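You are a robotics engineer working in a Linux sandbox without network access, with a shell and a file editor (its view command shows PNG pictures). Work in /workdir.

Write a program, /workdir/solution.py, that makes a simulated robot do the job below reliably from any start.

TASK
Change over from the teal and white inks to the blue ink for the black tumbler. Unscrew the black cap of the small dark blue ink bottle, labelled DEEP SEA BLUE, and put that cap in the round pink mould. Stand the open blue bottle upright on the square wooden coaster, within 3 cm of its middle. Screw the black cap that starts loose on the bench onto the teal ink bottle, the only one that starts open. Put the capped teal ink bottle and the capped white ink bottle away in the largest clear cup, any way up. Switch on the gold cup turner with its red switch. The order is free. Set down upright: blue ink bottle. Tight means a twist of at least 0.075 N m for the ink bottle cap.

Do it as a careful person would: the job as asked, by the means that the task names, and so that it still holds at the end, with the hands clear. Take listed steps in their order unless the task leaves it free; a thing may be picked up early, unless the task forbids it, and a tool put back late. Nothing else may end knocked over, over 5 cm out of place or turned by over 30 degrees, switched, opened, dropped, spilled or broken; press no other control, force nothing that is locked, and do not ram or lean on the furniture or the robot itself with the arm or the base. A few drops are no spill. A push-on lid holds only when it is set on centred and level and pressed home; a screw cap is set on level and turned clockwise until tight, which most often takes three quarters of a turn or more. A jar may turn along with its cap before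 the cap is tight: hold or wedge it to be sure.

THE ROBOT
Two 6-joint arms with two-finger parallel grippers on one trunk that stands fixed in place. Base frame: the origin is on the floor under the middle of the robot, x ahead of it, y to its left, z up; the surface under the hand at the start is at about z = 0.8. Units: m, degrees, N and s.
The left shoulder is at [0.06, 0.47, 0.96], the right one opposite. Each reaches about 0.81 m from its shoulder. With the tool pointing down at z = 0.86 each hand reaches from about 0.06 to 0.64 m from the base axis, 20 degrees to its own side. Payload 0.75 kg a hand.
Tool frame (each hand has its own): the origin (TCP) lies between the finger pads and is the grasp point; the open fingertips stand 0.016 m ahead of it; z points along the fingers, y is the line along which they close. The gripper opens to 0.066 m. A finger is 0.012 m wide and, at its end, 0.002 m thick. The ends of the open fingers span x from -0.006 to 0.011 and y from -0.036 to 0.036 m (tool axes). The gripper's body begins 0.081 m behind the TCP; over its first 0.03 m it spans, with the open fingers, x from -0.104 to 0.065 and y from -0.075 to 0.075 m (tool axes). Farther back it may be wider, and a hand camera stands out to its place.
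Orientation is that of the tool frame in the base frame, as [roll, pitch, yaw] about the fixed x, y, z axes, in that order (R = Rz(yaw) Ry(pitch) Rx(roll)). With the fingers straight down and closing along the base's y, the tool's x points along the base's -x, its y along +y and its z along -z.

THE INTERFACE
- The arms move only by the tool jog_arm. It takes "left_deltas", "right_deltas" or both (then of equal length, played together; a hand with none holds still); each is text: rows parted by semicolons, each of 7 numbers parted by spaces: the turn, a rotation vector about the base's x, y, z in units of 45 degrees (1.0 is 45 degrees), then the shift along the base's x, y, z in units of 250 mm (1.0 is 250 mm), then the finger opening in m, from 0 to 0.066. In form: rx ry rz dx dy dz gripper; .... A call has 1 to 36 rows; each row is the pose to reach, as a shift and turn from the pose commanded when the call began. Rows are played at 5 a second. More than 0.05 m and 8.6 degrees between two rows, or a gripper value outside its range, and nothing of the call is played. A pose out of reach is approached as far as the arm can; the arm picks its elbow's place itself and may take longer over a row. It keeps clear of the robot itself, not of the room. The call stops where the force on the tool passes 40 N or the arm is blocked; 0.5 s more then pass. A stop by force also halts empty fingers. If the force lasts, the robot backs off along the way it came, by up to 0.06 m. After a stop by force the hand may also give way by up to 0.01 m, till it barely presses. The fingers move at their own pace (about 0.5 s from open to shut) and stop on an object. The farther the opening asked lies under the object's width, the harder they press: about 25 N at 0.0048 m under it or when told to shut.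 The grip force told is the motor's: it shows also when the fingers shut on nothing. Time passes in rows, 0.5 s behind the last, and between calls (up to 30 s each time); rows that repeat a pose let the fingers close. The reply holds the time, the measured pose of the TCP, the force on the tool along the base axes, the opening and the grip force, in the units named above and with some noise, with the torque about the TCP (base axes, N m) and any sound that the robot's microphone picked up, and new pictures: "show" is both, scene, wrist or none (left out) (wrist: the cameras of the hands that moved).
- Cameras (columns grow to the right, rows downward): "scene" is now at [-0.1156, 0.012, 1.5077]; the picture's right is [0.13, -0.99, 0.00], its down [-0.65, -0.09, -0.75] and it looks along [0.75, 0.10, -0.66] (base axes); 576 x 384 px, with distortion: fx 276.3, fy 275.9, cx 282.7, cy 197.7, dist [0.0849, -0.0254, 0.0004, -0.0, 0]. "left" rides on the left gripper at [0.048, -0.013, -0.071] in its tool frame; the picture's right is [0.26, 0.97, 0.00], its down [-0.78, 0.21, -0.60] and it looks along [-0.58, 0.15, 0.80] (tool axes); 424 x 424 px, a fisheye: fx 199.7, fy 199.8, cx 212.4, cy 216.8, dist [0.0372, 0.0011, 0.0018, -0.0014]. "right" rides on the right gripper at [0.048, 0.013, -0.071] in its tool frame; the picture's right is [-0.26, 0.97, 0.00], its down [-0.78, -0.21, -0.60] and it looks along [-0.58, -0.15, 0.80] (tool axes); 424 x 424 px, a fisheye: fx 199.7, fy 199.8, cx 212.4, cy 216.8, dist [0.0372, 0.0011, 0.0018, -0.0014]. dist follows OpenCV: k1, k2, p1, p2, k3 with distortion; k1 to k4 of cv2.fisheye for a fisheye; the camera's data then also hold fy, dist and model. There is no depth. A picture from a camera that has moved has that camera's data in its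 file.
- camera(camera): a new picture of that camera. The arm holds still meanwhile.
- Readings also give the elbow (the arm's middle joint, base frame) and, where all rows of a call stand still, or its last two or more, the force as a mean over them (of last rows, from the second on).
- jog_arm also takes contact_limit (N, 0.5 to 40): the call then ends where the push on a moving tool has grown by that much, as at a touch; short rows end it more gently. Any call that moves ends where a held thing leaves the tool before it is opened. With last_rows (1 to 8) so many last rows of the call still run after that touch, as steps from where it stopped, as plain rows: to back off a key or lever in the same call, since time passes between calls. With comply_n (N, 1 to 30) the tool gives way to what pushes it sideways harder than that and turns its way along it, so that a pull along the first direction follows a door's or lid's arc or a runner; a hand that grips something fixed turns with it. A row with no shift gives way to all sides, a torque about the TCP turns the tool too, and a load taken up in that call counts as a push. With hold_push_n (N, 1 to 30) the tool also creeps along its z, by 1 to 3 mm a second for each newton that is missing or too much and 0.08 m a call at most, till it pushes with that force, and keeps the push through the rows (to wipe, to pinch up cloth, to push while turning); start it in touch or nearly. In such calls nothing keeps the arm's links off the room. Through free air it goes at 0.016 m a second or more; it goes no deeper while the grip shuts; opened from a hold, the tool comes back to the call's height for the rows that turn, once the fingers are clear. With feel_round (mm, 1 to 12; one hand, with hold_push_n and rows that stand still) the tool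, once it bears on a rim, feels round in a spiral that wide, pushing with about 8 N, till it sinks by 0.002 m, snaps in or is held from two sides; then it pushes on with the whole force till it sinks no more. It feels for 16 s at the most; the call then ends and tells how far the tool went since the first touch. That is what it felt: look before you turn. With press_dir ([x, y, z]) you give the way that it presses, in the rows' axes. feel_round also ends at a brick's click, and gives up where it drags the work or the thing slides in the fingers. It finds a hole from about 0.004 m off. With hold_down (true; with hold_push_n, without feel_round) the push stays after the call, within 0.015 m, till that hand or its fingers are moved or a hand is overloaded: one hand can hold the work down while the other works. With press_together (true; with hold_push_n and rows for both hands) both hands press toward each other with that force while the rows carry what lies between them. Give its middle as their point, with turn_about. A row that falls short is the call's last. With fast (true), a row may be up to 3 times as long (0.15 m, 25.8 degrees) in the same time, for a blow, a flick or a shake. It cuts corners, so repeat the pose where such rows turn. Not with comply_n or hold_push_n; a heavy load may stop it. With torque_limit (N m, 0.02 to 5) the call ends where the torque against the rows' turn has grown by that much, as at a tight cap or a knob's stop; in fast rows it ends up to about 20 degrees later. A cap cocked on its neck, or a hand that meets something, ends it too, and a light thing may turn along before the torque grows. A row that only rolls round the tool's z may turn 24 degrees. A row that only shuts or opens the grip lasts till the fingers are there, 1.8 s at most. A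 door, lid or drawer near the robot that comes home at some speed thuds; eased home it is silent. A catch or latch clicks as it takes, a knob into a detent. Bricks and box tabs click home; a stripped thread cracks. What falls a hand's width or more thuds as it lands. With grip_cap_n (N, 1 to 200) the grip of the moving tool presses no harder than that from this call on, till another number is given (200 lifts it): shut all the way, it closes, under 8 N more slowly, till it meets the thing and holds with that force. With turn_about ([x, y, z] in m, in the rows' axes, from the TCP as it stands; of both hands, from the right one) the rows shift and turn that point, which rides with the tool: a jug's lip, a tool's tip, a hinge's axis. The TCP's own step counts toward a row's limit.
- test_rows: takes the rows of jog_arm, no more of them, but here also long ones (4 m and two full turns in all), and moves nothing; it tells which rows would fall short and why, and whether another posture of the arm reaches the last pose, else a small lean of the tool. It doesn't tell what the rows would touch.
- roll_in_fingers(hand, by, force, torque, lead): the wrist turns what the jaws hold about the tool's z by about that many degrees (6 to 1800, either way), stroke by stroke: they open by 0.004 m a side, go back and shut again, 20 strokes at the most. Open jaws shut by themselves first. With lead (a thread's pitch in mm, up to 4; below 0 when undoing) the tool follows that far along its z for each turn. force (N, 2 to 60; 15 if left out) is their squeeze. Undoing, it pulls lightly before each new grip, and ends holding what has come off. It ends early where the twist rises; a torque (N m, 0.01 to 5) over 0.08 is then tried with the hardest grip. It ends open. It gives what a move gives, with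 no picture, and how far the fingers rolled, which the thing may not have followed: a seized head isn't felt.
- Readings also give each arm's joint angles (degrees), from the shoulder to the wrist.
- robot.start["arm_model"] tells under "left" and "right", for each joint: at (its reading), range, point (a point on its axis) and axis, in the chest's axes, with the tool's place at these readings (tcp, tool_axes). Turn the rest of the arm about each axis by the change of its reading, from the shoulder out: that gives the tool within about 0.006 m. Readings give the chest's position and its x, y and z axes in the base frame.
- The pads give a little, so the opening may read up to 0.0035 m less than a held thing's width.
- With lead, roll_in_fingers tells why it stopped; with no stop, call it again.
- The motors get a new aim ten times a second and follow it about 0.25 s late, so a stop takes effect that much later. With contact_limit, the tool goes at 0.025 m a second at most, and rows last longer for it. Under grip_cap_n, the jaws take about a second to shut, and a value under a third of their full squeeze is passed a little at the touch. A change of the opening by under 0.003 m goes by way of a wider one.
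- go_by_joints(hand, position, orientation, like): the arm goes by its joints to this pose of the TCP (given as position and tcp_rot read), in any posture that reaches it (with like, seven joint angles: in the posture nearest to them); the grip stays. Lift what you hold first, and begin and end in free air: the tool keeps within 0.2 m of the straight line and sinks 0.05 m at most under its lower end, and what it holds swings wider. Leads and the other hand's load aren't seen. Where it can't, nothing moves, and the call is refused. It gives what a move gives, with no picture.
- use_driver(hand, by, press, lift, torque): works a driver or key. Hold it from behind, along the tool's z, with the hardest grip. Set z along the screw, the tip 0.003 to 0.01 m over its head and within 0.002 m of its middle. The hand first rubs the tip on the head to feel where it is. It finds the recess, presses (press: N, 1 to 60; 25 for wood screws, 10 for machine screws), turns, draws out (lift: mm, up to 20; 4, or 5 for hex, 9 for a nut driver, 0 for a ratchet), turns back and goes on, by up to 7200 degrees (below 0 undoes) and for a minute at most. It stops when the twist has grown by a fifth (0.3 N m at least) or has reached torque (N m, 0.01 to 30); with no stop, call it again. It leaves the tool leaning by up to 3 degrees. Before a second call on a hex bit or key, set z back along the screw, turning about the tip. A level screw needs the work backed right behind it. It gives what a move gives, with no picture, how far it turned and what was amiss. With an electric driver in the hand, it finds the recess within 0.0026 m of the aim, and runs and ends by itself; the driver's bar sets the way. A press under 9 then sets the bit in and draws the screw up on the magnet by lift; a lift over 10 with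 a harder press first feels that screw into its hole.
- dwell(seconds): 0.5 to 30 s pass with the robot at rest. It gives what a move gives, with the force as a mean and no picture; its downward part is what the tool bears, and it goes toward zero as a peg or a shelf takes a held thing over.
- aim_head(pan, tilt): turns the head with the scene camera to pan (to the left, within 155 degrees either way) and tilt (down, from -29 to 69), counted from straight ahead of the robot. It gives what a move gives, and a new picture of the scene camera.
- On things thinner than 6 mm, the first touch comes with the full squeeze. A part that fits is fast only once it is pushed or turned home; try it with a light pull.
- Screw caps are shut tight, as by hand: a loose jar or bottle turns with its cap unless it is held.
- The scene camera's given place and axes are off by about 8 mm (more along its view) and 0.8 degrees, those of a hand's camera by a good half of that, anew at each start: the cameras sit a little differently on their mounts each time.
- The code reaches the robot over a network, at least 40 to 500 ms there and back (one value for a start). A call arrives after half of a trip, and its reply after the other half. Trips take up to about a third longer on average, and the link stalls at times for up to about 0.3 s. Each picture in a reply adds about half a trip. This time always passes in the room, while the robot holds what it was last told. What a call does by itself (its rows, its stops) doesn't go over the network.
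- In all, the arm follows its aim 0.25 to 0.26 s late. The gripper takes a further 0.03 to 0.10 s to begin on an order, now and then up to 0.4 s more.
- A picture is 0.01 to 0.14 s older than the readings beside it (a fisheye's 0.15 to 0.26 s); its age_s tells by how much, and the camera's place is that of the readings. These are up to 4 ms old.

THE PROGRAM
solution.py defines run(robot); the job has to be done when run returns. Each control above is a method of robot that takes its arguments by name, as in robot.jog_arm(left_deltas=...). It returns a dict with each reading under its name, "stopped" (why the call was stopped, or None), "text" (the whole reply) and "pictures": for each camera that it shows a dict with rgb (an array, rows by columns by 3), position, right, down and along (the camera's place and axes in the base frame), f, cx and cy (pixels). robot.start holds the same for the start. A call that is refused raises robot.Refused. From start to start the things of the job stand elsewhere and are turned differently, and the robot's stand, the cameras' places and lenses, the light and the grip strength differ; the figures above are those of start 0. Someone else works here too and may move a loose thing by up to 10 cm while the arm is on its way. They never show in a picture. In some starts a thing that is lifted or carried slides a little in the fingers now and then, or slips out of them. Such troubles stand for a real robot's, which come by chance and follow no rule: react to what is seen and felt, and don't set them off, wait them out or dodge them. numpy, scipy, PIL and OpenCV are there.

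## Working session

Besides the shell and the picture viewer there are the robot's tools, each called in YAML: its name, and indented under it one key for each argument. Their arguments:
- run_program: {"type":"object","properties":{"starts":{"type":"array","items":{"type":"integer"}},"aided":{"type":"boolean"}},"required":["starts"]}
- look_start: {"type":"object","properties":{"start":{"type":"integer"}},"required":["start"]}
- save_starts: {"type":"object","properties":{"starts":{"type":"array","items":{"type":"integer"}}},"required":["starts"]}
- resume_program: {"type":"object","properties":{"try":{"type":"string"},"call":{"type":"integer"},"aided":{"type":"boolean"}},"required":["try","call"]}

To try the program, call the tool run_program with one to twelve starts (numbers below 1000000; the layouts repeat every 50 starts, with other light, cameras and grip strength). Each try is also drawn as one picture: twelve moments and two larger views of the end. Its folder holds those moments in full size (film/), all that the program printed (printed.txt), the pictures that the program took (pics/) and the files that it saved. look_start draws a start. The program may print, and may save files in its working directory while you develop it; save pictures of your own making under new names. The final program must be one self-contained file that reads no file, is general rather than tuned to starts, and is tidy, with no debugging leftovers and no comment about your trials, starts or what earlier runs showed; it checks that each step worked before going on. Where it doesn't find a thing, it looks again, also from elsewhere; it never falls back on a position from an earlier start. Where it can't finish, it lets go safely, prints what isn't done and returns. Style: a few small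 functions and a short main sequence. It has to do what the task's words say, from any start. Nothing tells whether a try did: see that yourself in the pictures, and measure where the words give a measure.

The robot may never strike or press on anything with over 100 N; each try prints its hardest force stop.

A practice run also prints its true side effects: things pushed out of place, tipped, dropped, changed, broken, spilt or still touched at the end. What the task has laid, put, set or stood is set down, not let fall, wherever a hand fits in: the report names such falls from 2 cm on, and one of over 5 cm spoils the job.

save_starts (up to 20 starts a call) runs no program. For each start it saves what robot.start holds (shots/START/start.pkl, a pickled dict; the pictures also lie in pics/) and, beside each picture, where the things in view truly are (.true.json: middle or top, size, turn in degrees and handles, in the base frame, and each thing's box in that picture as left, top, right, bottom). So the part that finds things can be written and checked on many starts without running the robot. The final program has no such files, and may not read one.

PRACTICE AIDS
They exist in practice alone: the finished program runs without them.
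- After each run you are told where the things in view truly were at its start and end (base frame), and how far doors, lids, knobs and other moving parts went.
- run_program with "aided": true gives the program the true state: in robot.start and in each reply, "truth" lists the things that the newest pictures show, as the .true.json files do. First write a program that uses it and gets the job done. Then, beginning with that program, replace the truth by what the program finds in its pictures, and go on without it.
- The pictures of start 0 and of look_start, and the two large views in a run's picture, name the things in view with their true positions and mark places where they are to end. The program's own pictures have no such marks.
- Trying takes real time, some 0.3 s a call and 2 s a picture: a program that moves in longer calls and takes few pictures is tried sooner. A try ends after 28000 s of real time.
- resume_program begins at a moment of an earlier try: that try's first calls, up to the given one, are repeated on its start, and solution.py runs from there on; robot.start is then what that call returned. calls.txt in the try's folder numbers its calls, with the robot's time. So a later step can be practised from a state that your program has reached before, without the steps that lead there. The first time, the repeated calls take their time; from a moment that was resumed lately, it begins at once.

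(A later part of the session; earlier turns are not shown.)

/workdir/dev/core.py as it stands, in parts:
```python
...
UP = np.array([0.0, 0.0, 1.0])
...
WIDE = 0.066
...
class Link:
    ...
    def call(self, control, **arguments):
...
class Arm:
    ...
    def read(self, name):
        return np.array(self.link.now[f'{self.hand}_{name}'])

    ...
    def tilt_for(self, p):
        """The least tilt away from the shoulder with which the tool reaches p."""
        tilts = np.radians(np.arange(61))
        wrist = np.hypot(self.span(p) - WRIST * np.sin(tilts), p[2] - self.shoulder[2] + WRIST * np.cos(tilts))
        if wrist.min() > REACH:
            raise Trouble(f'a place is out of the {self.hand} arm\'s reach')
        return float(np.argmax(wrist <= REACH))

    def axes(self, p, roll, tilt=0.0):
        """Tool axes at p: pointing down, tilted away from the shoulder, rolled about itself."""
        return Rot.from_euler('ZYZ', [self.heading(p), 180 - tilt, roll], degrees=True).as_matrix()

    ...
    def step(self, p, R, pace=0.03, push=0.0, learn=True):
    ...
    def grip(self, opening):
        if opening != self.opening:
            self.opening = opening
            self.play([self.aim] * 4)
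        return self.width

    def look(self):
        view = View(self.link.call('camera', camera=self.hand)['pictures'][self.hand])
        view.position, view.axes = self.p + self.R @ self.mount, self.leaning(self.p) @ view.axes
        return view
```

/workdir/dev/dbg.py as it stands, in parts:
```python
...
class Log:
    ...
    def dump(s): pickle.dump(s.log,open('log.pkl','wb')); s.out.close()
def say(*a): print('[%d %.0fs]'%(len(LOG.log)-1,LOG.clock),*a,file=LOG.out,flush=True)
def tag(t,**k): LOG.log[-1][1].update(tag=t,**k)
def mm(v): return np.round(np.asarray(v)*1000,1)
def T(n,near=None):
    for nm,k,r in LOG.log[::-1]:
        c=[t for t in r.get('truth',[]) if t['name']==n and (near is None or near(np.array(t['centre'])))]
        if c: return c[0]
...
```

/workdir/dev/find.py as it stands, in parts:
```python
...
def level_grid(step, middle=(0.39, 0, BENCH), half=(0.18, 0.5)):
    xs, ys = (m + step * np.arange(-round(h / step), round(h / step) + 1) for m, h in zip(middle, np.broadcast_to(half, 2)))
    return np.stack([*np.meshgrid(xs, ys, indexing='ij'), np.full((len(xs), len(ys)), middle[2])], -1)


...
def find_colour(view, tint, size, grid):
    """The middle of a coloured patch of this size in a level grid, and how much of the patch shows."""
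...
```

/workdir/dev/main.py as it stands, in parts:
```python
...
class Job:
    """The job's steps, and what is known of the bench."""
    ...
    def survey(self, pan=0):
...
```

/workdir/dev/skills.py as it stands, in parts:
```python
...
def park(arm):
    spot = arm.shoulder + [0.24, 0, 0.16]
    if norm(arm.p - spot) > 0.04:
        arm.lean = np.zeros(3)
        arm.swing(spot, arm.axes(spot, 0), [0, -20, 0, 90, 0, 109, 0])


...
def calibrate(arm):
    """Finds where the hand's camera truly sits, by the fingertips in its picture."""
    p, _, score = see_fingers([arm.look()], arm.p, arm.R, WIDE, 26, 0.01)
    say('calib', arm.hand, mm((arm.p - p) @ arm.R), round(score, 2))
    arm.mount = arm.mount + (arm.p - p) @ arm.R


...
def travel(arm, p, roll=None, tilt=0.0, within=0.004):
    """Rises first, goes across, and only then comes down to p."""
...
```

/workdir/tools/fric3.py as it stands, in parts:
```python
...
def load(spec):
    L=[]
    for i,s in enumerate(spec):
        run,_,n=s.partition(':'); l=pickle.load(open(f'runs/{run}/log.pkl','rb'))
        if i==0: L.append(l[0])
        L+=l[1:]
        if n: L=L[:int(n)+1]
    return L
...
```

```bash
cd /workdir && cat dev/find.py dev/dbg.py dev/skills.py
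```

```text
def cap_rings(z):
    return [(z, 0.0105, 0.85), (z + 0.013, 0.0105, 0.85), (z + 0.016, 0.0056, 0.85), (z + 0.034, 0.005, 0.85)]


# A cap, a capped and an open bottle from afar, as rings: height, radius, how much darker than the bench.
LOOKS = [cap_rings(0),
         [(0, 0.0138, 0.35), (0.043, 0.0138, 0.3), (0.055, 0.008, 0.4), *cap_rings(0.056)],
         [(0, 0.0138, 0.45), (0.043, 0.0138, 0.45), (0.055, 0.008, 0.25), (0.069, 0.007, 0.25), (0.07, 0.003, 0.7), (0.086, 0.0015, 0.7)]]
CUP = [lathe((0, 0.033), (0.09, 0.041))]


def level_grid(step, middle=(0.39, 0, BENCH), half=(0.18, 0.5)):
    xs, ys = (m + step * np.arange(-round(h / step), round(h / step) + 1) for m, h in zip(middle, np.broadcast_to(half, 2)))
    return np.stack([*np.meshgrid(xs, ys, indexing='ij'), np.full((len(xs), len(ys)), middle[2])], -1)


def paint(view, rings, p):
    """How a thing at p would darken the 41 by 41 pixels round the point 0.04 above its foot."""
    canvas, rings = np.zeros((164, 164), np.float32), np.array(rings)
    for z in np.arange(0, rings[-1, 0], 0.002):
        radius, dark = (np.interp(z, rings[:, 0], rings[:, i]) for i in (1, 2))
        uv = view.project(p + lathe((z, radius))[0]) - view.project(p + UP * 0.04)
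        cv2.fillConvexPoly(canvas, np.rint(uv * 4 + 81.5).astype(np.int32), dark)
    return cv2.GaussianBlur(cv2.resize(canvas, (41, 41), interpolation=cv2.INTER_AREA), None, 0.7)


def small_things(view):
    """The small dark things on the bench. For each: its fit and its foot as any of the LOOKS, and how dark its body is."""
    around = cv2.morphologyEx(cv2.GaussianBlur(view.grey, None, 1), cv2.MORPH_CLOSE, np.ones((19, 19)))
    cells = level_grid(0.002, (0.39, 0, BENCH + 0.04), (0.19, 0.42)).reshape(-1, 3)
    u, v = np.clip(np.rint(view.project(cells)).astype(int), 34, np.array(around.shape[::-1]) - 35).T
    open_bench = cv2.erode(around, np.ones((13, 13))) > 0.55 * np.median(around[v, u])
    dark = (1 - view.grey / (around + 1)) * open_bench * (np.ptp(view.rgb, axis=2) < 0.22 * around)
    things = []
    for _ in range(12):
        k = cv2.GaussianBlur(dark, None, 2)[v, u].argmax()
        patch, guesses = dark[v[k] - 34:v[k] + 35, u[k] - 34:u[k] + 35], []
        for rings in LOOKS:
            image = paint(view, rings, cells[k] - UP * 0.04)
            covers = cv2.dilate(image, np.ones((3, 3)))[6:-6, 6:-6][::-1, ::-1] > 0.2
            gain = np.where(covers, 2 * cv2.matchTemplate(patch, image, cv2.TM_CCORR) - (image ** 2).sum(), -99)
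            row, column = np.unravel_index(gain.argmax(), gain.shape)
            foot = slide([view], cells[k], [column - 14, row - 14]) - UP * 0.04
            guesses.append((gain.max(), foot, patch[row:row + 41, column:column + 41], image))
        _, _, under, image = guesses[1]
        body = np.percentile(under[(image > 0.15) & (cv2.dilate(image, np.ones((3, 3))) < 0.45)], [20, 90]) @ [-0.5, 1]
        gain, foot, under, image = max(guesses, key=lambda guess: guess[0])
        under[cv2.dilate(image, np.ones((5, 5))) > 0.15] = 0
        if gain > 4 and foot[0] < 0.55:
            things.append(([guess[0] for guess in guesses], [guess[1] for guess in guesses], body))
    return things


def search(view, shape, cells, contrast=0.3):
    """The place near these cells at which a shape's outline matches best, and how well."""
    middle = shape[0][0].mean(0)
    span = int(norm(view.project(cells[0, 1] + middle) - view.project(cells[0, 0] + middle)) * 0.75) + 2
    pixels, score, p = max(((*match(view, shape, p, span=span, contrast=contrast), p) for p in cells.reshape(-1, 3)), key=lambda m: m[1])
    return slide([view], p + middle, pixels) - middle, score


def balanced(view):
    """The picture's colours as shares of the bench's."""
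    rgb = sample(view.rgb, view.project(level_grid(0.01))).reshape(-1, 3)
    return view.rgb / np.median(rgb[rgb.mean(1) > 0.6 * np.percentile(rgb, 90)], 0)


def find_cup(view, cells):
    """The large clear cup is a little darker than the bench, so what is dark or coloured is left out."""
    rgb, faint = balanced(view), copy.copy(view)
    faint.grey = np.where((rgb.mean(2) > 0.45) & (np.ptp(rgb, axis=2) < 0.22), cv2.GaussianBlur(view.grey, None, 0.6), np.nan)
    return search(faint, CUP, cells, 0.06)


def find_colour(view, tint, size, grid):
    """The middle of a coloured patch of this size in a level grid, and how much of the patch shows."""
    rgb = sample(balanced(view), view.project(grid))
    patch = tint(*np.moveaxis(rgb / (rgb.max(-1, keepdims=True) + 0.01), -1, 0)) & (rgb.max(-1) > 0.25)
    patch, n = cv2.medianBlur(patch.astype(np.float32), 3), size / norm(grid[0, 1] - grid[0, 0])
    score = cv2.GaussianBlur(patch, None, 0.3 * n) - cv2.GaussianBlur(patch, None, 0.7 * n)
    peak = grid[np.unravel_index(score.argmax(), score.shape)]
    points = grid[(patch > 0) & (norm(grid - peak) < 0.75 * size)]
    if len(points) > 8:
        peak = np.r_[cv2.minAreaRect(points[:, :2].astype(np.float32))[0], peak[2]]
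    return peak, score.max() / 0.55


def pink(r, g, b):
    return np.minimum(r, b) - g > 0.07


def wood(r, g, b):
    return (r - b > 0.25) & (g - b > 0.1) & (g > 0.6)


def red(r, g, b):
    return (g < 0.42) & (b < 0.5) & (g - b < 0.12) & (r > 0.9)

import pickle, time
np.set_printoptions(precision=4,suppress=True,linewidth=200)
class Log:
    def __init__(s,robot):
        s.robot=robot; s.start=robot.start; s.Refused=robot.Refused; s.log=[('start',{},robot.start)]; s.out=open('debug.txt','w'); s.clock=0
        global LOG; LOG=s
    def __getattr__(s,name):
        def f(**k):
            r=getattr(s.robot,name)(**k); s.log.append((name,k,r)); s.clock=r.get('clock',s.clock)
            if r.get('stopped'): say('STOP',name,r['stopped'])
            for key in r:
                if 'sound' in key or 'heard' in key: say('SOUND',key,r[key])
            return r
        return f
    def dump(s): pickle.dump(s.log,open('log.pkl','wb')); s.out.close()
def say(*a): print('[%d %.0fs]'%(len(LOG.log)-1,LOG.clock),*a,file=LOG.out,flush=True)
def tag(t,**k): LOG.log[-1][1].update(tag=t,**k)
def mm(v): return np.round(np.asarray(v)*1000,1)
def T(n,near=None):
    for nm,k,r in LOG.log[::-1]:
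        c=[t for t in r.get('truth',[]) if t['name']==n and (near is None or near(np.array(t['centre'])))]
        if c: return c[0]
NAMES={'blue':'blue ink bottle','white':'white ink bottle','teal':'teal ink bottle','cap':'ink bottle cap'}
def truth(name,p):
    t=T(NAMES[name],lambda c:norm((c-p)[:2])<.04)
    return t and ('true',mm(np.array(t['centre'])-p)[:2].tolist())
def show(arm,label):
    LOG.camera(camera=arm.hand); tr=LOG.log[-1][2].get('truth',[]); near=lambda t:norm((np.array(t['centre'])-arm.p)[:2])
    bs=sorted([t for t in tr if t['name'].endswith('ink bottle')],key=near); cs=sorted([t for t in tr if t['name']=='ink bottle cap'],key=near)
    out=''
    if bs and near(bs[0])<.05: b=bs[0]; out+=f" {b['name'][:5]} {b['centre']} tilt {b['tilt']} yaw {b['yaw']:.0f}"
    else: b=None
    if cs and near(cs[0])<.05:
        c=cs[0]; out+=f" cap {mm(np.array(c['centre'])-b['centre']).astype(int).tolist() if b else c['centre']} tilt {c['tilt']}"+(f" rel {(c['yaw']-b['yaw'])%360:.0f}" if b else '')
    for t in tr:
        if t['name'] in('large mixing cup','wooden coaster','coaster mould') and near(t)<.05: out+=f" in {t['name'].split()[-1]} {t['centre']}"
    say(label,'| tcp',arm.p.round(3),'roll %.0f'%arm.roll,'w',arm.width,'Fz',arm.read('ft_force')[2],'Mz',arm.read('moment')[2],'|'+out)


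HOVER, CARRY = BENCH + 0.13, BENCH + 0.19
CAP_FOOT, CAP_GRIP, BODY_GRIP = 0.056, 0.0185, 0.045
CAP_WIDTH, BODY_WIDTH = 0.021, 0.028
FINGER_BULK = [(0.016, (-0.006, 0.011), (0, 0.003)), (-0.005, (-0.007, 0.014), (0, 0.009)), (-0.02, (-0.009, 0.018), (0, 0.014)),
               (-0.045, (-0.015, 0.035), (0, 0.026)), (-0.07, (-0.02, 0.04, 0.07), (-0.01, 0.03))]


def at(p, z):
    return np.array([p[0], p[1], z])


def need(condition, otherwise):
    if not condition:
        raise Trouble(otherwise)


def park(arm):
    spot = arm.shoulder + [0.24, 0, 0.16]
    if norm(arm.p - spot) > 0.04:
        arm.lean = np.zeros(3)
        arm.swing(spot, arm.axes(spot, 0), [0, -20, 0, 90, 0, 109, 0])


def see_fingers(views, p, R, opening, span, tilt):
    """Where a hand that is thought to be at p, R shows in these views."""
    shape, tips = finger_shape(opening), R[:, 2] * 0.012
    pixels = [match(view, shape, p, R, span)[0] for view in views]
    p = slide(views, p + tips, pixels, np.eye(3) if len(views) > 1 else views[0].axes.T[:2]) - tips
    return fit(views, shape, p, R, 0.01, tilt, (10, 8, 6, 4, 3, 2, 2))


def calibrate(arm):
    """Finds where the hand's camera truly sits, by the fingertips in its picture."""
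    p, _, score = see_fingers([arm.look()], arm.p, arm.R, WIDE, 26, 0.01)
    say('calib', arm.hand, mm((arm.p - p) @ arm.R), round(score, 2))
    arm.mount = arm.mount + (arm.p - p) @ arm.R


def roll_to(arm, roll):
    if abs(roll - arm.roll) > 4:
        arm.spin(roll - arm.roll)


def travel(arm, p, roll=None, tilt=0.0, within=0.004):
    """Rises first, goes across, and only then comes down to p."""
    height = max(p[2], min(arm.p[2], CARRY))
    for spot in (at(arm.p, height), at(p, height), p):
        if norm(spot - arm.p) > 0.008 or spot is p:
            arm.move(spot, arm.axes(spot, arm.roll, max(tilt, arm.tilt_for(spot))), within if spot is p else 0.015, 2)
    if roll is not None:
        roll_to(arm, roll)


def locate(arm, name, p, roll, tilt=0.0):
    """Finds an upright thing near p and measures it from two sides, and by it how the hand truly leans."""
    shape = SHAPES[name]
    arm.grip(WIDE)
    for half in (0.05, 0.02):
        travel(arm, at(p, HOVER), roll - np.copysign(90, roll), tilt)
        views = [arm.look()]
        tag('locate', name=name, p=p)
        p, score = search(views[0], shape, level_grid(0.02, p, half))
        say('search', name, p, round(score, 2))
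        need(score > 0.5, f'the {name} was not seen')
        if norm((p - arm.p)[:2]) < 0.015:
            break
    roll_to(arm, roll)
    views.append(arm.look())
    tag('locate2', name=name, p=p)
    p, R, _ = fit(views[:1], shape, p, shift=(0.02, 0.02, 0.002), tilt=(2, 2, 0.01))
    p, R, score = fit(views, shape, p, R, reaches=(10, 8, 6, 4, 3, 2, 2))
    p = arm.p + R.T @ (p - arm.p)
    say('locate', p, 'seen lean', Rot.from_matrix(R).as_rotvec(degrees=True).round(1), 'score', round(score, 2), 'body', [round(body_shade(v, p), 2) for v in views], truth(name, p))
    need(score > 0.5 and abs(p[2] - BENCH) < 0.015, f'the {name} was not seen')
    light = min(body_shade(view, p) for view in views) > 0.55
    need(name not in ('blue', 'white') or light == (name == 'white'), f'the {name} was not seen')
    arm.learn_lean(R)
    return p


def facing(view, p, half_width, heights):
    """Points on the side of the bottle at p that faces the camera."""
    toward = at(view.position - p, 0) / norm((view.position - p)[:2])
    across, z = (grid.reshape(-1, 1) for grid in np.meshgrid(np.linspace(-half_width, half_width, 21), np.linspace(*heights, 21)))
    return p + toward * np.sqrt(0.0141 ** 2 - across ** 2) + np.cross(UP, toward) * across + UP * z


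def body_shade(view, p):
    """How bright a bottle's body is, as a share of the bench round it."""
    body = sample(view.grey, view.project(facing(view, p, 0.006, (0.01, 0.04))[None]))
    return np.median(body) / np.percentile(sample(view.grey, view.project(level_grid(0.01, p, 0.05))), 70)


def track(arm, name, p):
    q, _, score = fit([arm.look()], SHAPES[name], p, shift=(0.005, 0.005, 0.0003), tilt=0.01, reaches=(8, 6, 4, 3, 2, 2))
    say('  track drift', mm(q - p), 'off', mm(arm.p - q), round(score, 2))
    need(score > 0.4, f'the {name} is no longer where it was')
    return q


def descend(arm, name, p, heights, roll, tilt=0.0):
    for height in heights:
        arm.step(p + UP * height, arm.axes(p, roll, tilt), 0.01)
        p = track(arm, name, p)
    for _ in range(2):
        if norm((arm.p - p)[:2]) > 0.0015:
            arm.step(p + UP * heights[-1], arm.axes(p, roll, tilt))
            p = track(arm, name, p)
    return p


def free_roll(arm, p, opening, others, liked):
    """The roll at which the fingers at p keep farthest from the other things, given as (foot, radius)."""
    hand = np.array([[x, side * (opening / 2 + y), z] for side in (1, -1) for z, xs, ys in FINGER_BULK for x in xs for y in ys])

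    def room(roll):
        points = p + hand @ arm.axes(p, roll).T
        points = points[points[:, 2] < BENCH + 0.1]
        return min([0.02] + [norm((points - q)[:, :2]).min() - radius for q, radius in others]) - 1e-5 * abs(roll - liked)
    return max(range(-160, 161, 10), key=room)


def take(arm, name, p, height, width, roll, tilt=0.0):
    """Grips a measured thing with the TCP so high above its foot."""
    arm.grip(width + 0.016)
    p = descend(arm, name, p, height + np.array([0.035, 0.012, 0.004, 0]), roll, tilt)
    arm.foot = (p - arm.p) @ arm.R * [1, 0, 1]
    arm.grip(0)
    say('take', name, 'roll', roll, 'width', arm.width, 'foot', mm(arm.foot), 'force', arm.read('gripper_force'))
    need(abs(arm.width - width + 0.002) < 0.004, f'the {name} was not gripped well')
    return p


def touch_down(arm, p, R):
    """Lowers the held thing until it is borne, which is about where its foot gets to p."""
    p = p - R @ arm.foot
    for height in np.arange(0.012, -0.02, -0.005):
        arm.step(p + UP * height, R, 0.01, learn=False)
        say('  touch', mm(height), mm(arm.p - p))
        if arm.p[2] > p[2] + height + 0.0025 and height < 0.01:
            return
    raise Trouble('a thing could not be set down')


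def let_go(arm, top=HOVER):
    arm.step(arm.p, arm.R, learn=False)
    arm.grip(arm.width + 0.013)
    arm.move(arm.p + UP * 0.035, within=0.01, tries=1, pace=0.01)
    travel(arm, at(arm.p, max(top, arm.p[2])), within=0.02)


def hangs(arm, p):
    """Lifts the cap of the bottle at p a little, and tells by two pictures whether the bottle comes along."""
    before, start = arm.look(), arm.p
    tag('hangs0', p=p)
    arm.move(start + UP * 0.022, tries=1, pace=0.005)
    after, body = arm.look(), facing(before, p, 0.014, (0.002, 0.05))
    tag('hangs', p=p)
    shifts = np.mgrid[-3:4, -3:4].reshape(2, -1).T[:, None]
    seen = [sample(after.grey, after.project(body + lift) + shifts) for lift in (arm.p - start, 0)]
    alike = [np.corrcoef(sample(before.grey, before.project(body[None])), greys)[0, 1:].max() for greys in seen]
    say('hangs', np.round(alike, 2))
    return alike[0] > alike[1]


def hand_over(turner, holder):
    """Brings the bottle up between the arms, where the other hand takes it by the body."""
    side = np.sign(turner.shoulder[1])
    travel(turner, np.array([0.42, 0.12 * side, 1.045]), -120 * side)
    body = turner.p + turner.R @ turner.foot + UP * 0.025
    want = holder.axes(body, 0, 90)
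    ahead, offset, twist = want[:, 2], np.zeros(3), np.eye(3)
    holder.grip(0)
    holder.swing(body - ahead * 0.1, want, [abs(holder.heading(body)), 0, 0, 130, 0, -40, 0])
    for opening, gap, span, rolls in ((0, 0.065, 75, (120, 65)), (WIDE, 0.05, 8, (65, 120))):
        holder.opening = opening
        holder.move(body - ahead * gap - offset, twist.T @ want, tries=2)
        views = []
        for roll in rolls:
            roll_to(turner, -roll * side)
            views.append(turner.look())
            tag('hold', opening=opening)
        p, R, score = see_fingers(views, holder.p + offset, twist @ holder.R, opening, span, (6, 1, 6))
        offset, twist = p - holder.p, R @ holder.R.T
        say('holder seen', mm(offset @ want), (np.degrees(angle(R, holder.R)) @ want).round(1), round(score, 2))
        need(score > 0.4, 'the other hand was not seen')
    need(turner.width > CAP_WIDTH - 0.003, 'the bottle slid in the fingers')
    holder.move(body + ahead * 0.004 - offset, twist.T @ want, within=0.0015, pace=0.015)
    holder.grip(0)
    show(turner, f'held {holder.width}')
    tag('held')
    need(abs(holder.width - BODY_WIDTH + 0.003) < 0.004, 'the bottle was not gripped well by its body')


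def hand_back(holder):
    holder.grip(WIDE)
    holder.move(holder.p - holder.R[:, 2] * 0.09, within=0.02, pace=0.02)
    park(holder)


def above(arm, p, height, roll, finder):
    """Goes over a thing near p by the hand's camera, and gives its place."""
    for _ in range(4):
        travel(arm, at(p - arm.axes(p, roll)[:, 0] * 0.035, height), roll)
        view = arm.look()
        tag('above', p=p)
        p, score = finder(view, p)
        say('above', p, round(score, 2))
        need(score > 0.45, 'a place to set something down was not seen')
        if norm((p - view.position)[:2]) < 0.035:
            return p
    raise Trouble('a place to set something down could not be reached')


def into_cup(arm, cup, roll):
    """Stands the held bottle in the cup, by the wall that lies on the narrow side of the hand."""
    cup = above(arm, cup, CARRY, roll, lambda view, p: find_cup(view, level_grid(0.03, p, 0.12)))
    side = -arm.axes(cup, roll)[:, 0]
    for height, out in ((0.105, 0.015), (0.07, 0.019), (0.035, 0.019)):
        R = arm.axes(cup, roll, arm.tilt_for(cup + side * out + UP * (height + arm.foot[2])))
        arm.step(cup + side * out + UP * height - R @ arm.foot, R, 0.015)
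        view = arm.look()
        tag('cup', p=cup)
        seen, score = find_cup(view, level_grid(0.01, cup, 0.01))
        say('  cup', mm(seen - cup), round(score, 2))
        cup = seen if score > 0.45 else cup
    touch_down(arm, cup + side * 0.017 + UP * 0.002, arm.axes(cup, roll, arm.tilt_for(cup + side * 0.02 + UP * 0.09)))
    show(arm, 'in cup')
    let_go(arm)
    show(arm, 'let go')
    return cup
```

```bash
cd /workdir && cat dev/main.py
```

```text
FLAT = {'mould': (pink, 0.1, 0.81), 'coaster': (wood, 0.11, 0.812)}


class Job:
    """The job's steps, and what is known of the bench."""

    def __init__(self, robot):
        self.link = Link(robot)
        self.left, self.right = self.arms = Arm(self.link, 'left'), Arm(self.link, 'right')

    def survey(self, pan=0):
        for arm in self.arms:
            park(arm)
        view = self.view = View(self.link.call('aim_head', pan=pan, tilt=52)['pictures']['scene'])
        tag('survey')
        self.place = {name: find_colour(view, tint, size, level_grid(0.004, (0.39, 0, z)))[0] for name, (tint, size, z) in FLAT.items()}
        self.place['cup'] = find_cup(view, level_grid(0.04))[0]
        self.things = small_things(view)

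    def likely(self, name):
        """The places where this thing may stand, the likeliest first."""
        look, dark = {'cap': (0, 0), 'white': (1, -1), 'blue': (1, 1), 'teal': (2, 0)}[name]
        ranked = sorted(self.things, key=lambda thing: -thing[0][look] / max(*thing[0], 15) - dark * thing[2])
        feet = [feet[look] for _, feet, _ in ranked]
        return [p for p in feet if min(norm((p - q)[:2]) - r for q, r in zip(self.place.values(), (0.05, 0.05, 0.035))) > 0]

    def seek(self, arm, name, height, liked, others=()):
        """Finds a thing with the hand's camera. Gives its foot and a roll that is free for gripping it at this height."""
        for p in [p for p in self.likely(name) if arm.span(p) < 0.6][:3]:
            roll = free_roll(arm, p + UP * height, 0.037, [(self.place['cup'], 0.042), *others], liked)
            try:
                return locate(arm, name, p, roll), roll
            except Trouble as trouble:
                say('seek', trouble)
                continue
        raise Trouble(f'the {name} was not found')

    def flat(self, arm, name, roll):
        tint, size, z = FLAT[name]
        return above(arm, at(self.place[name], z), BENCH + 0.17, roll, lambda view, p: find_colour(view, tint, size, level_grid(0.003, p, 0.2)))

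    def white_away(self):
        arm = self.left
        p, roll = self.seek(arm, 'white', CAP_FOOT + CAP_GRIP, 90)
        take(arm, 'white', p, CAP_FOOT + CAP_GRIP, CAP_WIDTH, roll)
        into_cup(arm, self.place['cup'], 90)

    def open_blue(self):
        arm, holder = self.right, self.left
        p, roll = self.seek(arm, 'blue', CAP_FOOT + CAP_GRIP, 130)
        take(arm, 'blue', p, CAP_FOOT + CAP_GRIP, CAP_WIDTH, roll)
        hand_over(arm, holder)
        arm.spin(-50, rate=10)
        arm.spin(-170, 0.0015)
        show(arm, 'loosened')
        hand_back(holder)
        p = self.flat(arm, 'coaster', 165)
        touch_down(arm, p, arm.axes(p, 165))
        show(arm, 'on coaster')
        p = at(arm.p, arm.p[2] - arm.foot[2])
        arm.step(arm.p, arm.R, push=6, learn=False)
        arm.spin(-330)
        show(arm, 'unscrewed')
        arm.step(arm.p, arm.R, learn=False)
        need(not hangs(arm, p), 'the cap did not come off')
        show(arm, 'lifted')
        arm.move(arm.p + UP * 0.03, tries=1, pace=0.01)
        show(arm, 'lifted more')
        arm.foot = UP * CAP_GRIP
        p = at(self.flat(arm, 'mould', arm.roll), BENCH + 0.003)
        touch_down(arm, p, arm.axes(p, arm.roll))
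        let_go(arm)
        show(arm, 'cap in mould')

    def fetch_teal(self):
        """Gives the open bottle's place, after bringing it to where the left hand can stand upright over it."""
        p = self.likely('teal')[0]
        arm = self.left if self.left.span(p) < max(0.59, self.right.span(p)) else self.right
        if arm is self.left and arm.span(p) < 0.562:
            return p
        tilt = arm.tilt_for(p + UP * 0.06)
        others = [(q, 0.06) for q in self.place.values()] + [(self.likely('cap')[0], 0.02)]
        seed, p = p, locate(arm, 'teal', p, 0, tilt)
        others = [(q + p - seed, radius) for q, radius in others]
        take(arm, 'teal', p, BODY_GRIP, BODY_WIDTH, 0, tilt)
        spots = [q for q in level_grid(0.01, (0.37, 0, p[2]), (0.13, 0.3)).reshape(-1, 3) if self.left.span(q) < 0.54 and arm.span(q) < 0.57]
        spot = min(spots, key=lambda q: norm(q - p) + 10 * sum(max(0, r + 0.05 - norm((q - o)[:2])) for o, r in others))
        clear = all(norm((np.linspace(p, spot, 30) - o)[:, :2]).min() > r + 0.025 for o, r in others)
        say('relay', arm.hand, tilt, p, spot, clear)
        travel(arm, at(spot, arm.p[2] + (0.015 if clear else 0.05)), tilt=tilt)
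        touch_down(arm, spot, arm.axes(spot, 0, tilt))
        let_go(arm)
        show(arm, 'relayed')
        if arm is self.right:
            park(arm)
        return spot

    def cap_teal(self):
        arm, holder = self.left, self.right
        p = locate(arm, 'teal', self.fetch_teal(), -160)
        p = descend(arm, 'teal', p, [0.135], -160)
        arm.grip(0.04)
        lean, drift = arm.lean, descend(arm, 'teal', p, (0.11, 0.092), -160) - p
        cap, roll = self.seek(arm, 'cap', CAP_GRIP, -160, [(p, 0.014)])
        take(arm, 'cap', cap, CAP_GRIP, CAP_WIDTH, roll)
        travel(arm, at(arm.p, HOVER))
        arm.lean = lean
        travel(arm, p + UP * 0.145, -160)
        p = descend(arm, 'teal', p, [0.135], -160) + drift
        R = arm.axes(p, -160)
        for height in (0.092, 0.076):
            arm.step(p + UP * height - R @ arm.foot, R, 0.005)
        arm.step(p + UP * (CAP_FOOT + 0.003) - R @ arm.foot, R, 0.004, push=7, learn=False)
        show(arm, f'pushed {mm(arm.p + arm.R @ arm.foot - p)}')
        arm.spin(320, -0.003)
        show(arm, f'spun {mm(arm.p + arm.R @ arm.foot - p)}')
        need((arm.p + arm.R @ arm.foot - p)[2] < CAP_FOOT + 0.006, 'the cap did not go on')
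        arm.foot = (p - arm.p) @ arm.R * UP
        arm.step(arm.p, arm.R, learn=False)
        need(hangs(arm, p), 'the cap did not take')
        hand_over(arm, holder)
        reply = arm.spin(250, rate=8, torque_limit=0.13)
        show(arm, 'tight')
        need(reply['stopped'] and arm.width > 0.018, 'the cap did not get tight')
        hand_back(holder)
        into_cup(arm, self.place['cup'], -90)

    def switch_on(self):
        arm = self.left
        p, score = find_colour(self.view, red, 0.02, level_grid(0.002, (0.67, 0.2, 0.945), (0.1, 0.25)))
        say('switch', p, round(score, 2))
        tilt = max(30, arm.tilt_for(p + UP * 0.04))
        arm.grip(WIDE)
        for height in (0.07, 0.035):
            R = arm.axes(p, 170, tilt)
            travel(arm, p + UP * height - R[:, 2] * 0.016, 170, tilt)
            view = arm.look()
            tag('switch', p=p)
            p, score = find_colour(view, red, 0.02, level_grid(0.0005, p, 0.06))
            say('switch', p, round(score, 2))
        arm.grip(0)
        for height in np.arange(0.015, -0.016, -0.003):
            goal = p + [0.006, 0, height] - R[:, 2] * 0.016
            arm.step(goal, R, 0.01, learn=False)
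            arm.look()
            say('  press', mm(height), mm(arm.p - goal), arm.read('ft_force'), T('turner switch').get('now'), {k: v for k, v in self.link.now.items() if 'heard' in k})
            if arm.p[2] > goal[2] + 0.005:
                break
        travel(arm, arm.p + UP * 0.06, tilt=tilt)
        arm.grip(WIDE)
        say(self.link.call('dwell', seconds=1)['text'])
        arm.look()
        tag('switched')


def run(robot):
    robot = Log(robot)
    job = Job(robot)
    try:
        job.survey()
        for arm in job.arms:
            calibrate(arm)
        for step in (job.white_away, job.open_blue, job.cap_teal, job.switch_on):
            say('=====', step.__name__)
            try:
                step()
            except Trouble as trouble:
                print(step.__name__, trouble)
                say('TROUBLE', trouble)
                break
            job.survey()
    finally:
        robot.dump()
```

```bash
cd /workdir && ls runs | tail -8 && tail -45 runs/019_start5/debug.txt | cut -c1-260 && sed -n 250,266p runs/019_start5/calls.txt | cut -c1-160 && cat tools/pics.py && cat shots/5/pics/000_scene.true.json | python3 -c "
import json,sys
d=json.load(sys.stdin)
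for t in (d if isinstance(d,list) else d.get('things',d)):
    if 'turner' in t['name'] or 'tumbler' in t['name']: print(t)"
```

```text
016_start26
016_start5
017_start26
017_start5
018_start26
018_start5
019_start26
019_start5
[232 359s] tight | tcp [0.421 0.12  1.046] roll -71 w 0.0199 Fz 6.2 Mz -0.2 | teal  [0.424, 0.118, 1.013] tilt 1 yaw 98 cap [0, 0, 30] tilt 1 rel 260
[242 378s] above [0.3237 0.2724 0.8   ] 0.97
[244 382s]   cup [ 4.9 -0.8  0. ] 1.0
[246 384s]   cup [-0.7  0.3  0. ] 0.99
[248 387s]   cup [1.1 1.1 0. ] 0.97
[249 389s]   touch 12.0 [ 0.1 -0.2 12.2]
[250 391s]   touch 7.0 [0.5 0.1 6.9]
[251 392s]   touch 2.0 [ 0.9 -0.6  2.3]
[252 394s]   touch -3.0 [ 1.7 -1.8  1.3]
[253 394s] in cup | tcp [0.341 0.285 0.878] roll -82 w 0.02 Fz 8.5 Mz -0.04 | teal  [0.343, 0.286, 0.846] tilt 1 yaw 121 cap [0, 0, 30] tilt 1 rel 260 in cup [0.332, 0.273, 0.845]
[259 403s] let go | tcp [0.343 0.284 0.93 ] roll -75 w 0.0332 Fz -1.6 Mz -0.03 | teal  [0.345, 0.285, 0.847] tilt 0 yaw 123 cap [0, 0, 30] tilt 0 rel 261 in cup [0.335, 0.272, 0.845]
[261 406s] ===== switch_on
[261 406s] switch [0.665 0.201 0.945] 0.79
[267 421s] switch [0.6452 0.2087 0.945 ] 0.86
[271 426s] switch [0.6477 0.2099 0.945 ] 0.87
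[274 430s]   press 15.0 [-1.1 -0.2  3.5] [10.6 -5.   4.1] -12.0 {}
[276 432s]   press 12.0 [-2.   0.3 -1.6] [-14.2   5.2  -3.9] -12.0 {}
[278 434s]   press 9.0 [-1.2  0.2  1.1] [-16.    7.2  -5.2] -12.0 {}
[280 436s]   press 6.0 [-0.9  0.6  0.4] [-9.6  5.  -2.6] -12.0 {}
[282 438s]   press 3.0 [-1.2  0.1 -2.5] [14.1 -8.2  3.2] -12.0 {}
[284 440s]   press 0.0 [ 0.  -0.   0.6] [ 3.1 -2.   0.1] -12.0 {}
[286 442s]   press -3.0 [-0.4  0.2  2.7] [-9.5  4.4 -4.3] -12.0 {}
[288 443s]   press -6.0 [-0.3  0.6  5.4] [-8.4  3.4 -1. ] -11.6 {}
[292 451s] clock: 450.8
left_position: [0.6449, 0.2143, 1.0166]
left_tcp_rot: [174.4, -31.3, -12.9]
left_ft_force: [15.2, -6.2, 3.0]
left_mean force: [15.79, -6.57, 3.29]
left_moment: [0.01, 0.31, -0.01]
left_gripper_width: 0.0662
left_gripper_force: 0.0
left_joint angles: [23.6, 38.9, 0.0, 45.4, 0.0, 64.0, -170.9]
left_elbow: [0.2727, 0.3776, 1.1552]
right_position: [0.3011, -0.4696, 1.1158]
right_tcp_rot: [-179.9, -0.8, -180.0]
right_ft_force: [0.8, 0.1, 0.0]
right_mean force: [1.22, -0.02, 0.16]
right_moment: [0.01, 0.01, -0.02]
right_gripper_width: 0.0655
right_gripper_force: 0.2
right_joint angles: [0.2, -20.8, 0.0, 100.5, -0.1, 101.3, 0.2]
right_elbow: [0.0118, -0.4711, 1.2628]
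chest position: [0.0001, 0.0002, 0.9598]
chest axes: [[1.0, 0.0, 0.0], [0.0, 1.0, 0.0], [0.0, 0.0, 1.0]]
head pan, tilt: [0.0, 52.0]
250 390.6 s jog_arm
251 392.3 s jog_arm
252 393.9 s jog_arm
253 394.1 s camera
254 395.8 s jog_arm
255 397.4 s jog_arm
256 399.7 s jog_arm
257 401.3 s jog_arm
258 403.0 s jog_arm
259 403.1 s camera
260 405.0 s go_by_joints
261 406.1 s aim_head
262 409.0 s jog_arm
263 411.7 s jog_arm
264 416.1 s jog_arm
265 417.8 s jog_arm
266 420.6 s jog_arm
# usage: pics.py run tag[,tag] [cols] [scale] -> view/a.png
from lab import *
ims=[]
for run in sys.argv[1].split(','):
  for i,n,k,r,link,arms in replay(run):
    if r.get('pictures') and (k.get('tag') in sys.argv[2].split(',') or str(i) in sys.argv[2].split(',')):
        for c,p in r['pictures'].items(): ims.append(label(bgr(View(p)),f"{run[9:]} {i} {k.get('tag','')}"))
mont(ims,'/workdir/view/a.png',int(sys.argv[3]) if len(sys.argv)>3 else 4,float(sys.argv[4]) if len(sys.argv)>4 else .8)
{'name': 'turner switch', 'centre': [0.65, 0.204, 0.941], 'handles': [[0.658, 0.204, 0.946]], 'moves': 'turns', 'axis': [0.0, 1.0, 0.0], 'pivot': [0.65, 0.204, 0.938], 'now': -12.0, 'shut_open': [-12.0, 12.0]}
```

```bash
cd /workdir && cat > dev/e14.py <<'EOF'

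def run(robot):
    robot = Log(robot)
    job = Job(robot)
    try:
        job.survey()
        arm = job.left
        calibrate(arm)
        p, score = find_colour(job.view, red, 0.02, level_grid(0.002, (0.67, 0.2, 0.945), (0.1, 0.25)))
        say('switch', p, round(score, 2), T('turner switch'))
        tilt = max(30, arm.tilt_for(p + UP * 0.04))
        for height in (0.07, 0.035):
            R = arm.axes(p, 170, tilt)
            travel(arm, p + UP * height - R[:, 2] * 0.016, 170, tilt)
            view = arm.look()
            tag('switch', p=p)
            p, score = find_colour(view, red, 0.02, level_grid(0.0005, p, 0.06))
            say('switch', p, round(score, 2))
        arm.grip(0)
        goal = p + [0.005, 0, 0] - R[:, 2] * 0.016
        arm.step(goal + UP * 0.01, R, 0.01, learn=False)
        for push in (3, 6, 9, 12, 15, 20):
            arm.step(goal - UP * 0.003, R, 0.01, push=push, learn=False)
            text = robot.log[-1][2]['text']
            keys = set(robot.log[-1][2]) - set(robot.log[-2][2])
            arm.look()
            tag('press')
            say('  press', push, mm(arm.p - goal), arm.read('ft_force'), T('turner switch').get('now'), keys, [l for l in text.split('\n') if not l.startswith(('left', 'right', 'chest', 'head', 'clock'))])
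        travel(arm, p + UP * 0.035 - R[:, 2] * 0.016, tilt=tilt)
        arm.grip(WIDE)
        arm.look()
        tag('switched')
        say('end', T('turner switch').get('now'))
        park(arm)
        for _ in range(3):
            job.link.call('aim_head', pan=10, tilt=35)
            tag('after')
            job.link.call('dwell', seconds=1)
    finally:
        robot.dump()
EOF
cat dev/core.py dev/see.py dev/find.py dev/dbg.py dev/skills.py dev/main.py dev/e14.py > solution.py
```

```text
(no output)
```

run_program:
  starts: [5,12,3]
  aided: true

```text
start 5: the program crashed; ended at 38 s after 27 calls; force stops 0; side effects: turner switch is still touched; picture: runs/020_start5/film.png
truly, at the start (base frame, m): blue ink bottle middle [0.3, -0.15, 0.843], turned -90.0 degrees; coaster mould middle [0.281, -0.427, 0.807], turned -15.0 degrees; wooden coaster middle [0.338, -0.241, 0.806], turned -87.0 degrees; teal ink bottle middle [0.424, -0.134, 0.843], turned 148.0 degrees; large mixing cup middle [0.33, 0.274, 0.845], turned 4.0 degrees; white ink bottle middle [0.3, 0.2, 0.843], turned -90.0 degrees; turner switch middle [0.65, 0.204, 0.941], turned to -12.0 degrees (shut -12.0, open 12.0); ink bottle cap middle [0.3, -0.15, 0.873], turned -90.0 degrees; ink bottle cap middle [0.3, 0.2, 0.873], turned -90.0 degrees; ink bottle cap middle [0.32, 0.08, 0.817], turned -90.0 degrees
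truly, at the end (base frame, m): blue ink bottle middle [0.3, -0.15, 0.843], turned -90.0 degrees; coaster mould middle [0.281, -0.427, 0.807], turned -15.0 degrees; wooden coaster middle [0.338, -0.241, 0.806], turned -87.0 degrees; teal ink bottle middle [0.424, -0.134, 0.843], turned 148.0 degrees; large mixing cup middle [0.33, 0.274, 0.845], turned 4.0 degrees; white ink bottle middle [0.3, 0.2, 0.843], turned -90.0 degrees; turner switch middle [0.65, 0.204, 0.941], turned to -12.0 degrees (shut -12.0, open 12.0); drive socket middle [0.65, 0.153, 0.896], turned to 0.0 degrees (shut 0.0, open 360.0); cup turner middle [0.649, 0.084, 0.869], turned -90.0 degrees; mixing cup middle [0.755, 0.3, 0.833], turned -81.0 degrees; mixing cup middle [0.515, 0.32, 0.833], turned -94.0 degrees; lid middle [0.889, 0.21, 0.933], turned -97.0 degrees; lid middle [0.882, 0.125, 0.933], turned -78.0 degrees; mixing cup middle [0.525, 0.405, 0.833], turned -108.0 degrees; fast resin bottle middle [0.889, 0.21, 0.869], turned -97.0 degrees; kitchen scale tare button middle [0.849, 0.315, 0.819], slid to -0.0 (shut 0.0, open 0.002)
truly, parts that move: turner switch turns from -12 (shut) to 12 (open) degrees: -12 at the start, -12 to -10.7 on the way, -12 at the end; drive socket turns from 0 (shut) to 360 (open) degrees: 0 at the start, 0 to 0 on the way, 0 at the end; kitchen scale tare button slides from 0 (shut) to 2 (open) mm: -0 at the start, -0 to -0 on the way, -0 at the end
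Traceback (most recent call last):
  File "solution.py", line 46, in call
    reply = getattr(self.robot, control)(**arguments)
  File "solution.py", line 446, in f
    r=getattr(s.robot,name)(**k); s.log.append((name,k,r)); s.clock=r.get('clock',s.clock)
Refused: row 2 steps farther than a row can; nothing moved

During handling of the above exception, another exception occurred:

Traceback (most recent call last):
  File "solution.py", line 905, in run
    arm.step(goal - UP * 0.003, R, 0.01, push=push, learn=False)
    ~~~~~~~~^^^^^^^^^^^^^^^^^^^^^^^^^^^^^^^^^^^^^^^^^^^^^^^^^^^^
  File "solution.py", line 167, in step
    if self.play(poses)['stopped']:
       ~~~~~~~~~^^^^^^^
  File "solution.py", line 150, in play
    reply = self.link.call('jog_arm', **options)
  File "solution.py", line 48, in call
    raise Trouble(f'{control} was refused: {refusal}')
<run_path>.Trouble: jog_arm was refused: row 2 steps farther than a row can; nothing moved

start 12: the program crashed; ended at 40 s after 27 calls; force stops 0; side effects: turner is still touched; picture: runs/020_start12/film.png
truly, at the start (base frame, m): blue ink bottle middle [0.35, -0.15, 0.843], turned -90.0 degrees; coaster mould middle [0.421, -0.404, 0.807], turned 128.0 degrees; wooden coaster middle [0.475, -0.199, 0.806], turned -11.0 degrees; teal ink bottle middle [0.45, -0.083, 0.843], turned -130.0 degrees; large mixing cup middle [0.438, 0.083, 0.845], turned -92.0 degrees; white ink bottle middle [0.35, 0.2, 0.843], turned -90.0 degrees; turner switch middle [0.7, 0.204, 0.941], turned to -12.0 degrees (shut -12.0, open 12.0); ink bottle cap middle [0.35, -0.15, 0.873], turned -90.0 degrees; ink bottle cap middle [0.35, 0.2, 0.873], turned -90.0 degrees; ink bottle cap middle [0.37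, 0.08, 0.817], turned -90.0 degrees
truly, at the end (base frame, m): blue ink bottle middle [0.35, -0.15, 0.843], turned -90.0 degrees; coaster mould middle [0.421, -0.404, 0.807], turned 128.0 degrees; wooden coaster middle [0.475, -0.199, 0.806], turned -11.0 degrees; teal ink bottle middle [0.45, -0.083, 0.843], turned -130.0 degrees; large mixing cup middle [0.438, 0.083, 0.845], turned -92.0 degrees; white ink bottle middle [0.35, 0.2, 0.843], turned -90.0 degrees; turner switch middle [0.7, 0.204, 0.941], turned to -12.0 degrees (shut -12.0, open 12.0); drive socket middle [0.7, 0.153, 0.896], turned to 0.0 degrees (shut 0.0, open 360.0); cup turner middle [0.699, 0.083, 0.869], turned -90.0 degrees; mixing cup middle [0.805, 0.3, 0.833], turned -81.0 degrees; mixing cup middle [0.565, 0.32, 0.833], turned -94.0 degrees; mixing cup middle [0.575, 0.405, 0.833], turned -108.0 degrees; lid middle [0.939, 0.21, 0.933], turned -97.0 degrees; lid middle [0.932, 0.125, 0.933], turned -78.0 degrees; kitchen scale tare button middle [0.899, 0.315, 0.819], slid to -0.0 (shut 0.0, open 0.002); fast resin bottle middle [0.939, 0.21, 0.869], turned -97.0 degrees
truly, parts that move: turner switch turns from -12 (shut) to 12 (open) degrees: -12 at the start, -12 to -12 on the way, -12 at the end; drive socket turns from 0 (shut) to 360 (open) degrees: 0 at the start, 0 to 0 on the way, 0 at the end; kitchen scale tare button slides from 0 (shut) to 2 (open) mm: -0 at the start, -0 to -0 on the way, -0 at the end
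Traceback (most recent call last):
  File "solution.py", line 46, in call
    reply = getattr(self.robot, control)(**arguments)
  File "solution.py", line 446, in f
    r=getattr(s.robot,name)(**k); s.log.append((name,k,r)); s.clock=r.get('clock',s.clock)
Refused: row 2 steps farther than a row can; nothing moved

During handling of the above exception, another exception occurred:

Traceback (most recent call last):
  File "solution.py", line 905, in run
    arm.step(goal - UP * 0.003, R, 0.01, push=push, learn=False)
    ~~~~~~~~^^^^^^^^^^^^^^^^^^^^^^^^^^^^^^^^^^^^^^^^^^^^^^^^^^^^
  File "solution.py", line 167, in step
    if self.play(poses)['stopped']:
       ~~~~~~~~~^^^^^^^
  File "solution.py", line 150, in play
    reply = self.link.call('jog_arm', **options)
  File "solution.py", line 48, in call
    raise Trouble(f'{control} was refused: {refusal}')
<run_path>.Trouble: jog_arm was refused: row 2 steps farther than a row can; nothing moved

start 3: the program crashed; ended at 35 s after 26 calls; force stops 0; side effects: turner switch is still touched; picture: runs/020_start3/film.png
truly, at the start (base frame, m): blue ink bottle middle [0.35, -0.15, 0.843], turned -90.0 degrees; coaster mould middle [0.309, -0.4, 0.807], turned 133.0 degrees; wooden coaster middle [0.483, -0.348, 0.806], turned -8.0 degrees; teal ink bottle middle [0.489, 0.069, 0.843], turned -15.0 degrees; large mixing cup middle [0.453, 0.271, 0.845], turned 179.0 degrees; white ink bottle middle [0.35, 0.2, 0.843], turned -90.0 degrees; turner switch middle [0.7, 0.204, 0.941], turned to -12.0 degrees (shut -12.0, open 12.0); ink bottle cap middle [0.35, 0.2, 0.873], turned -90.0 degrees; ink bottle cap middle [0.37, 0.08, 0.817], turned -90.0 degrees; ink bottle cap middle [0.35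, -0.15, 0.873], turned -90.0 degrees
truly, at the end (base frame, m): blue ink bottle middle [0.35, -0.15, 0.843], turned -90.0 degrees; coaster mould middle [0.309, -0.4, 0.807], turned 133.0 degrees; wooden coaster middle [0.483, -0.348, 0.806], turned -8.0 degrees; teal ink bottle middle [0.489, 0.069, 0.843], turned -15.0 degrees; large mixing cup middle [0.453, 0.271, 0.845], turned 179.0 degrees; white ink bottle middle [0.35, 0.2, 0.843], turned -90.0 degrees; turner switch middle [0.7, 0.204, 0.941], turned to -12.0 degrees (shut -12.0, open 12.0); drive socket middle [0.7, 0.153, 0.896], turned to 0.0 degrees (shut 0.0, open 360.0); cup turner middle [0.699, 0.084, 0.869], turned -90.0 degrees; mixing cup middle [0.805, 0.3, 0.833], turned -81.0 degrees; mixing cup middle [0.565, 0.32, 0.833], turned -94.0 degrees; lid middle [0.939, 0.21, 0.933], turned -97.0 degrees; lid middle [0.932, 0.125, 0.933], turned -78.0 degrees; mixing cup middle [0.575, 0.405, 0.833], turned -108.0 degrees; fast resin bottle middle [0.939, 0.21, 0.869], turned -97.0 degrees; kitchen scale tare button middle [0.899, 0.315, 0.819], slid to -0.0 (shut 0.0, open 0.002)
truly, parts that move: turner switch turns from -12 (shut) to 12 (open) degrees: -12 at the start, -12 to -11.2 on the way, -12 at the end; drive socket turns from 0 (shut) to 360 (open) degrees: 0 at the start, 0 to 0 on the way, 0 at the end; kitchen scale tare button slides from 0 (shut) to 2 (open) mm: -0 at the start, -0 to -0 on the way, -0 at the end
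Traceback (most recent call last):
  File "solution.py", line 46, in call
    reply = getattr(self.robot, control)(**arguments)
  File "solution.py", line 446, in f
    r=getattr(s.robot,name)(**k); s.log.append((name,k,r)); s.clock=r.get('clock',s.clock)
Refused: row 2 steps farther than a row can; nothing moved

During handling of the above exception, another exception occurred:

Traceback (most recent call last):
  File "solution.py", line 905, in run
    arm.step(goal - UP * 0.003, R, 0.01, push=push, learn=False)
    ~~~~~~~~^^^^^^^^^^^^^^^^^^^^^^^^^^^^^^^^^^^^^^^^^^^^^^^^^^^^
  File "solution.py", line 167, in step
    if self.play(poses)['stopped']:
       ~~~~~~~~~^^^^^^^
  File "solution.py", line 150, in play
    reply = self.link.call('jog_arm', **options)
  File "solution.py", line 48, in call
    raise Trouble(f'{control} was refused: {refusal}')
<run_path>.Trouble: jog_arm was refused: row 2 steps farther than a row can; nothing moved
```

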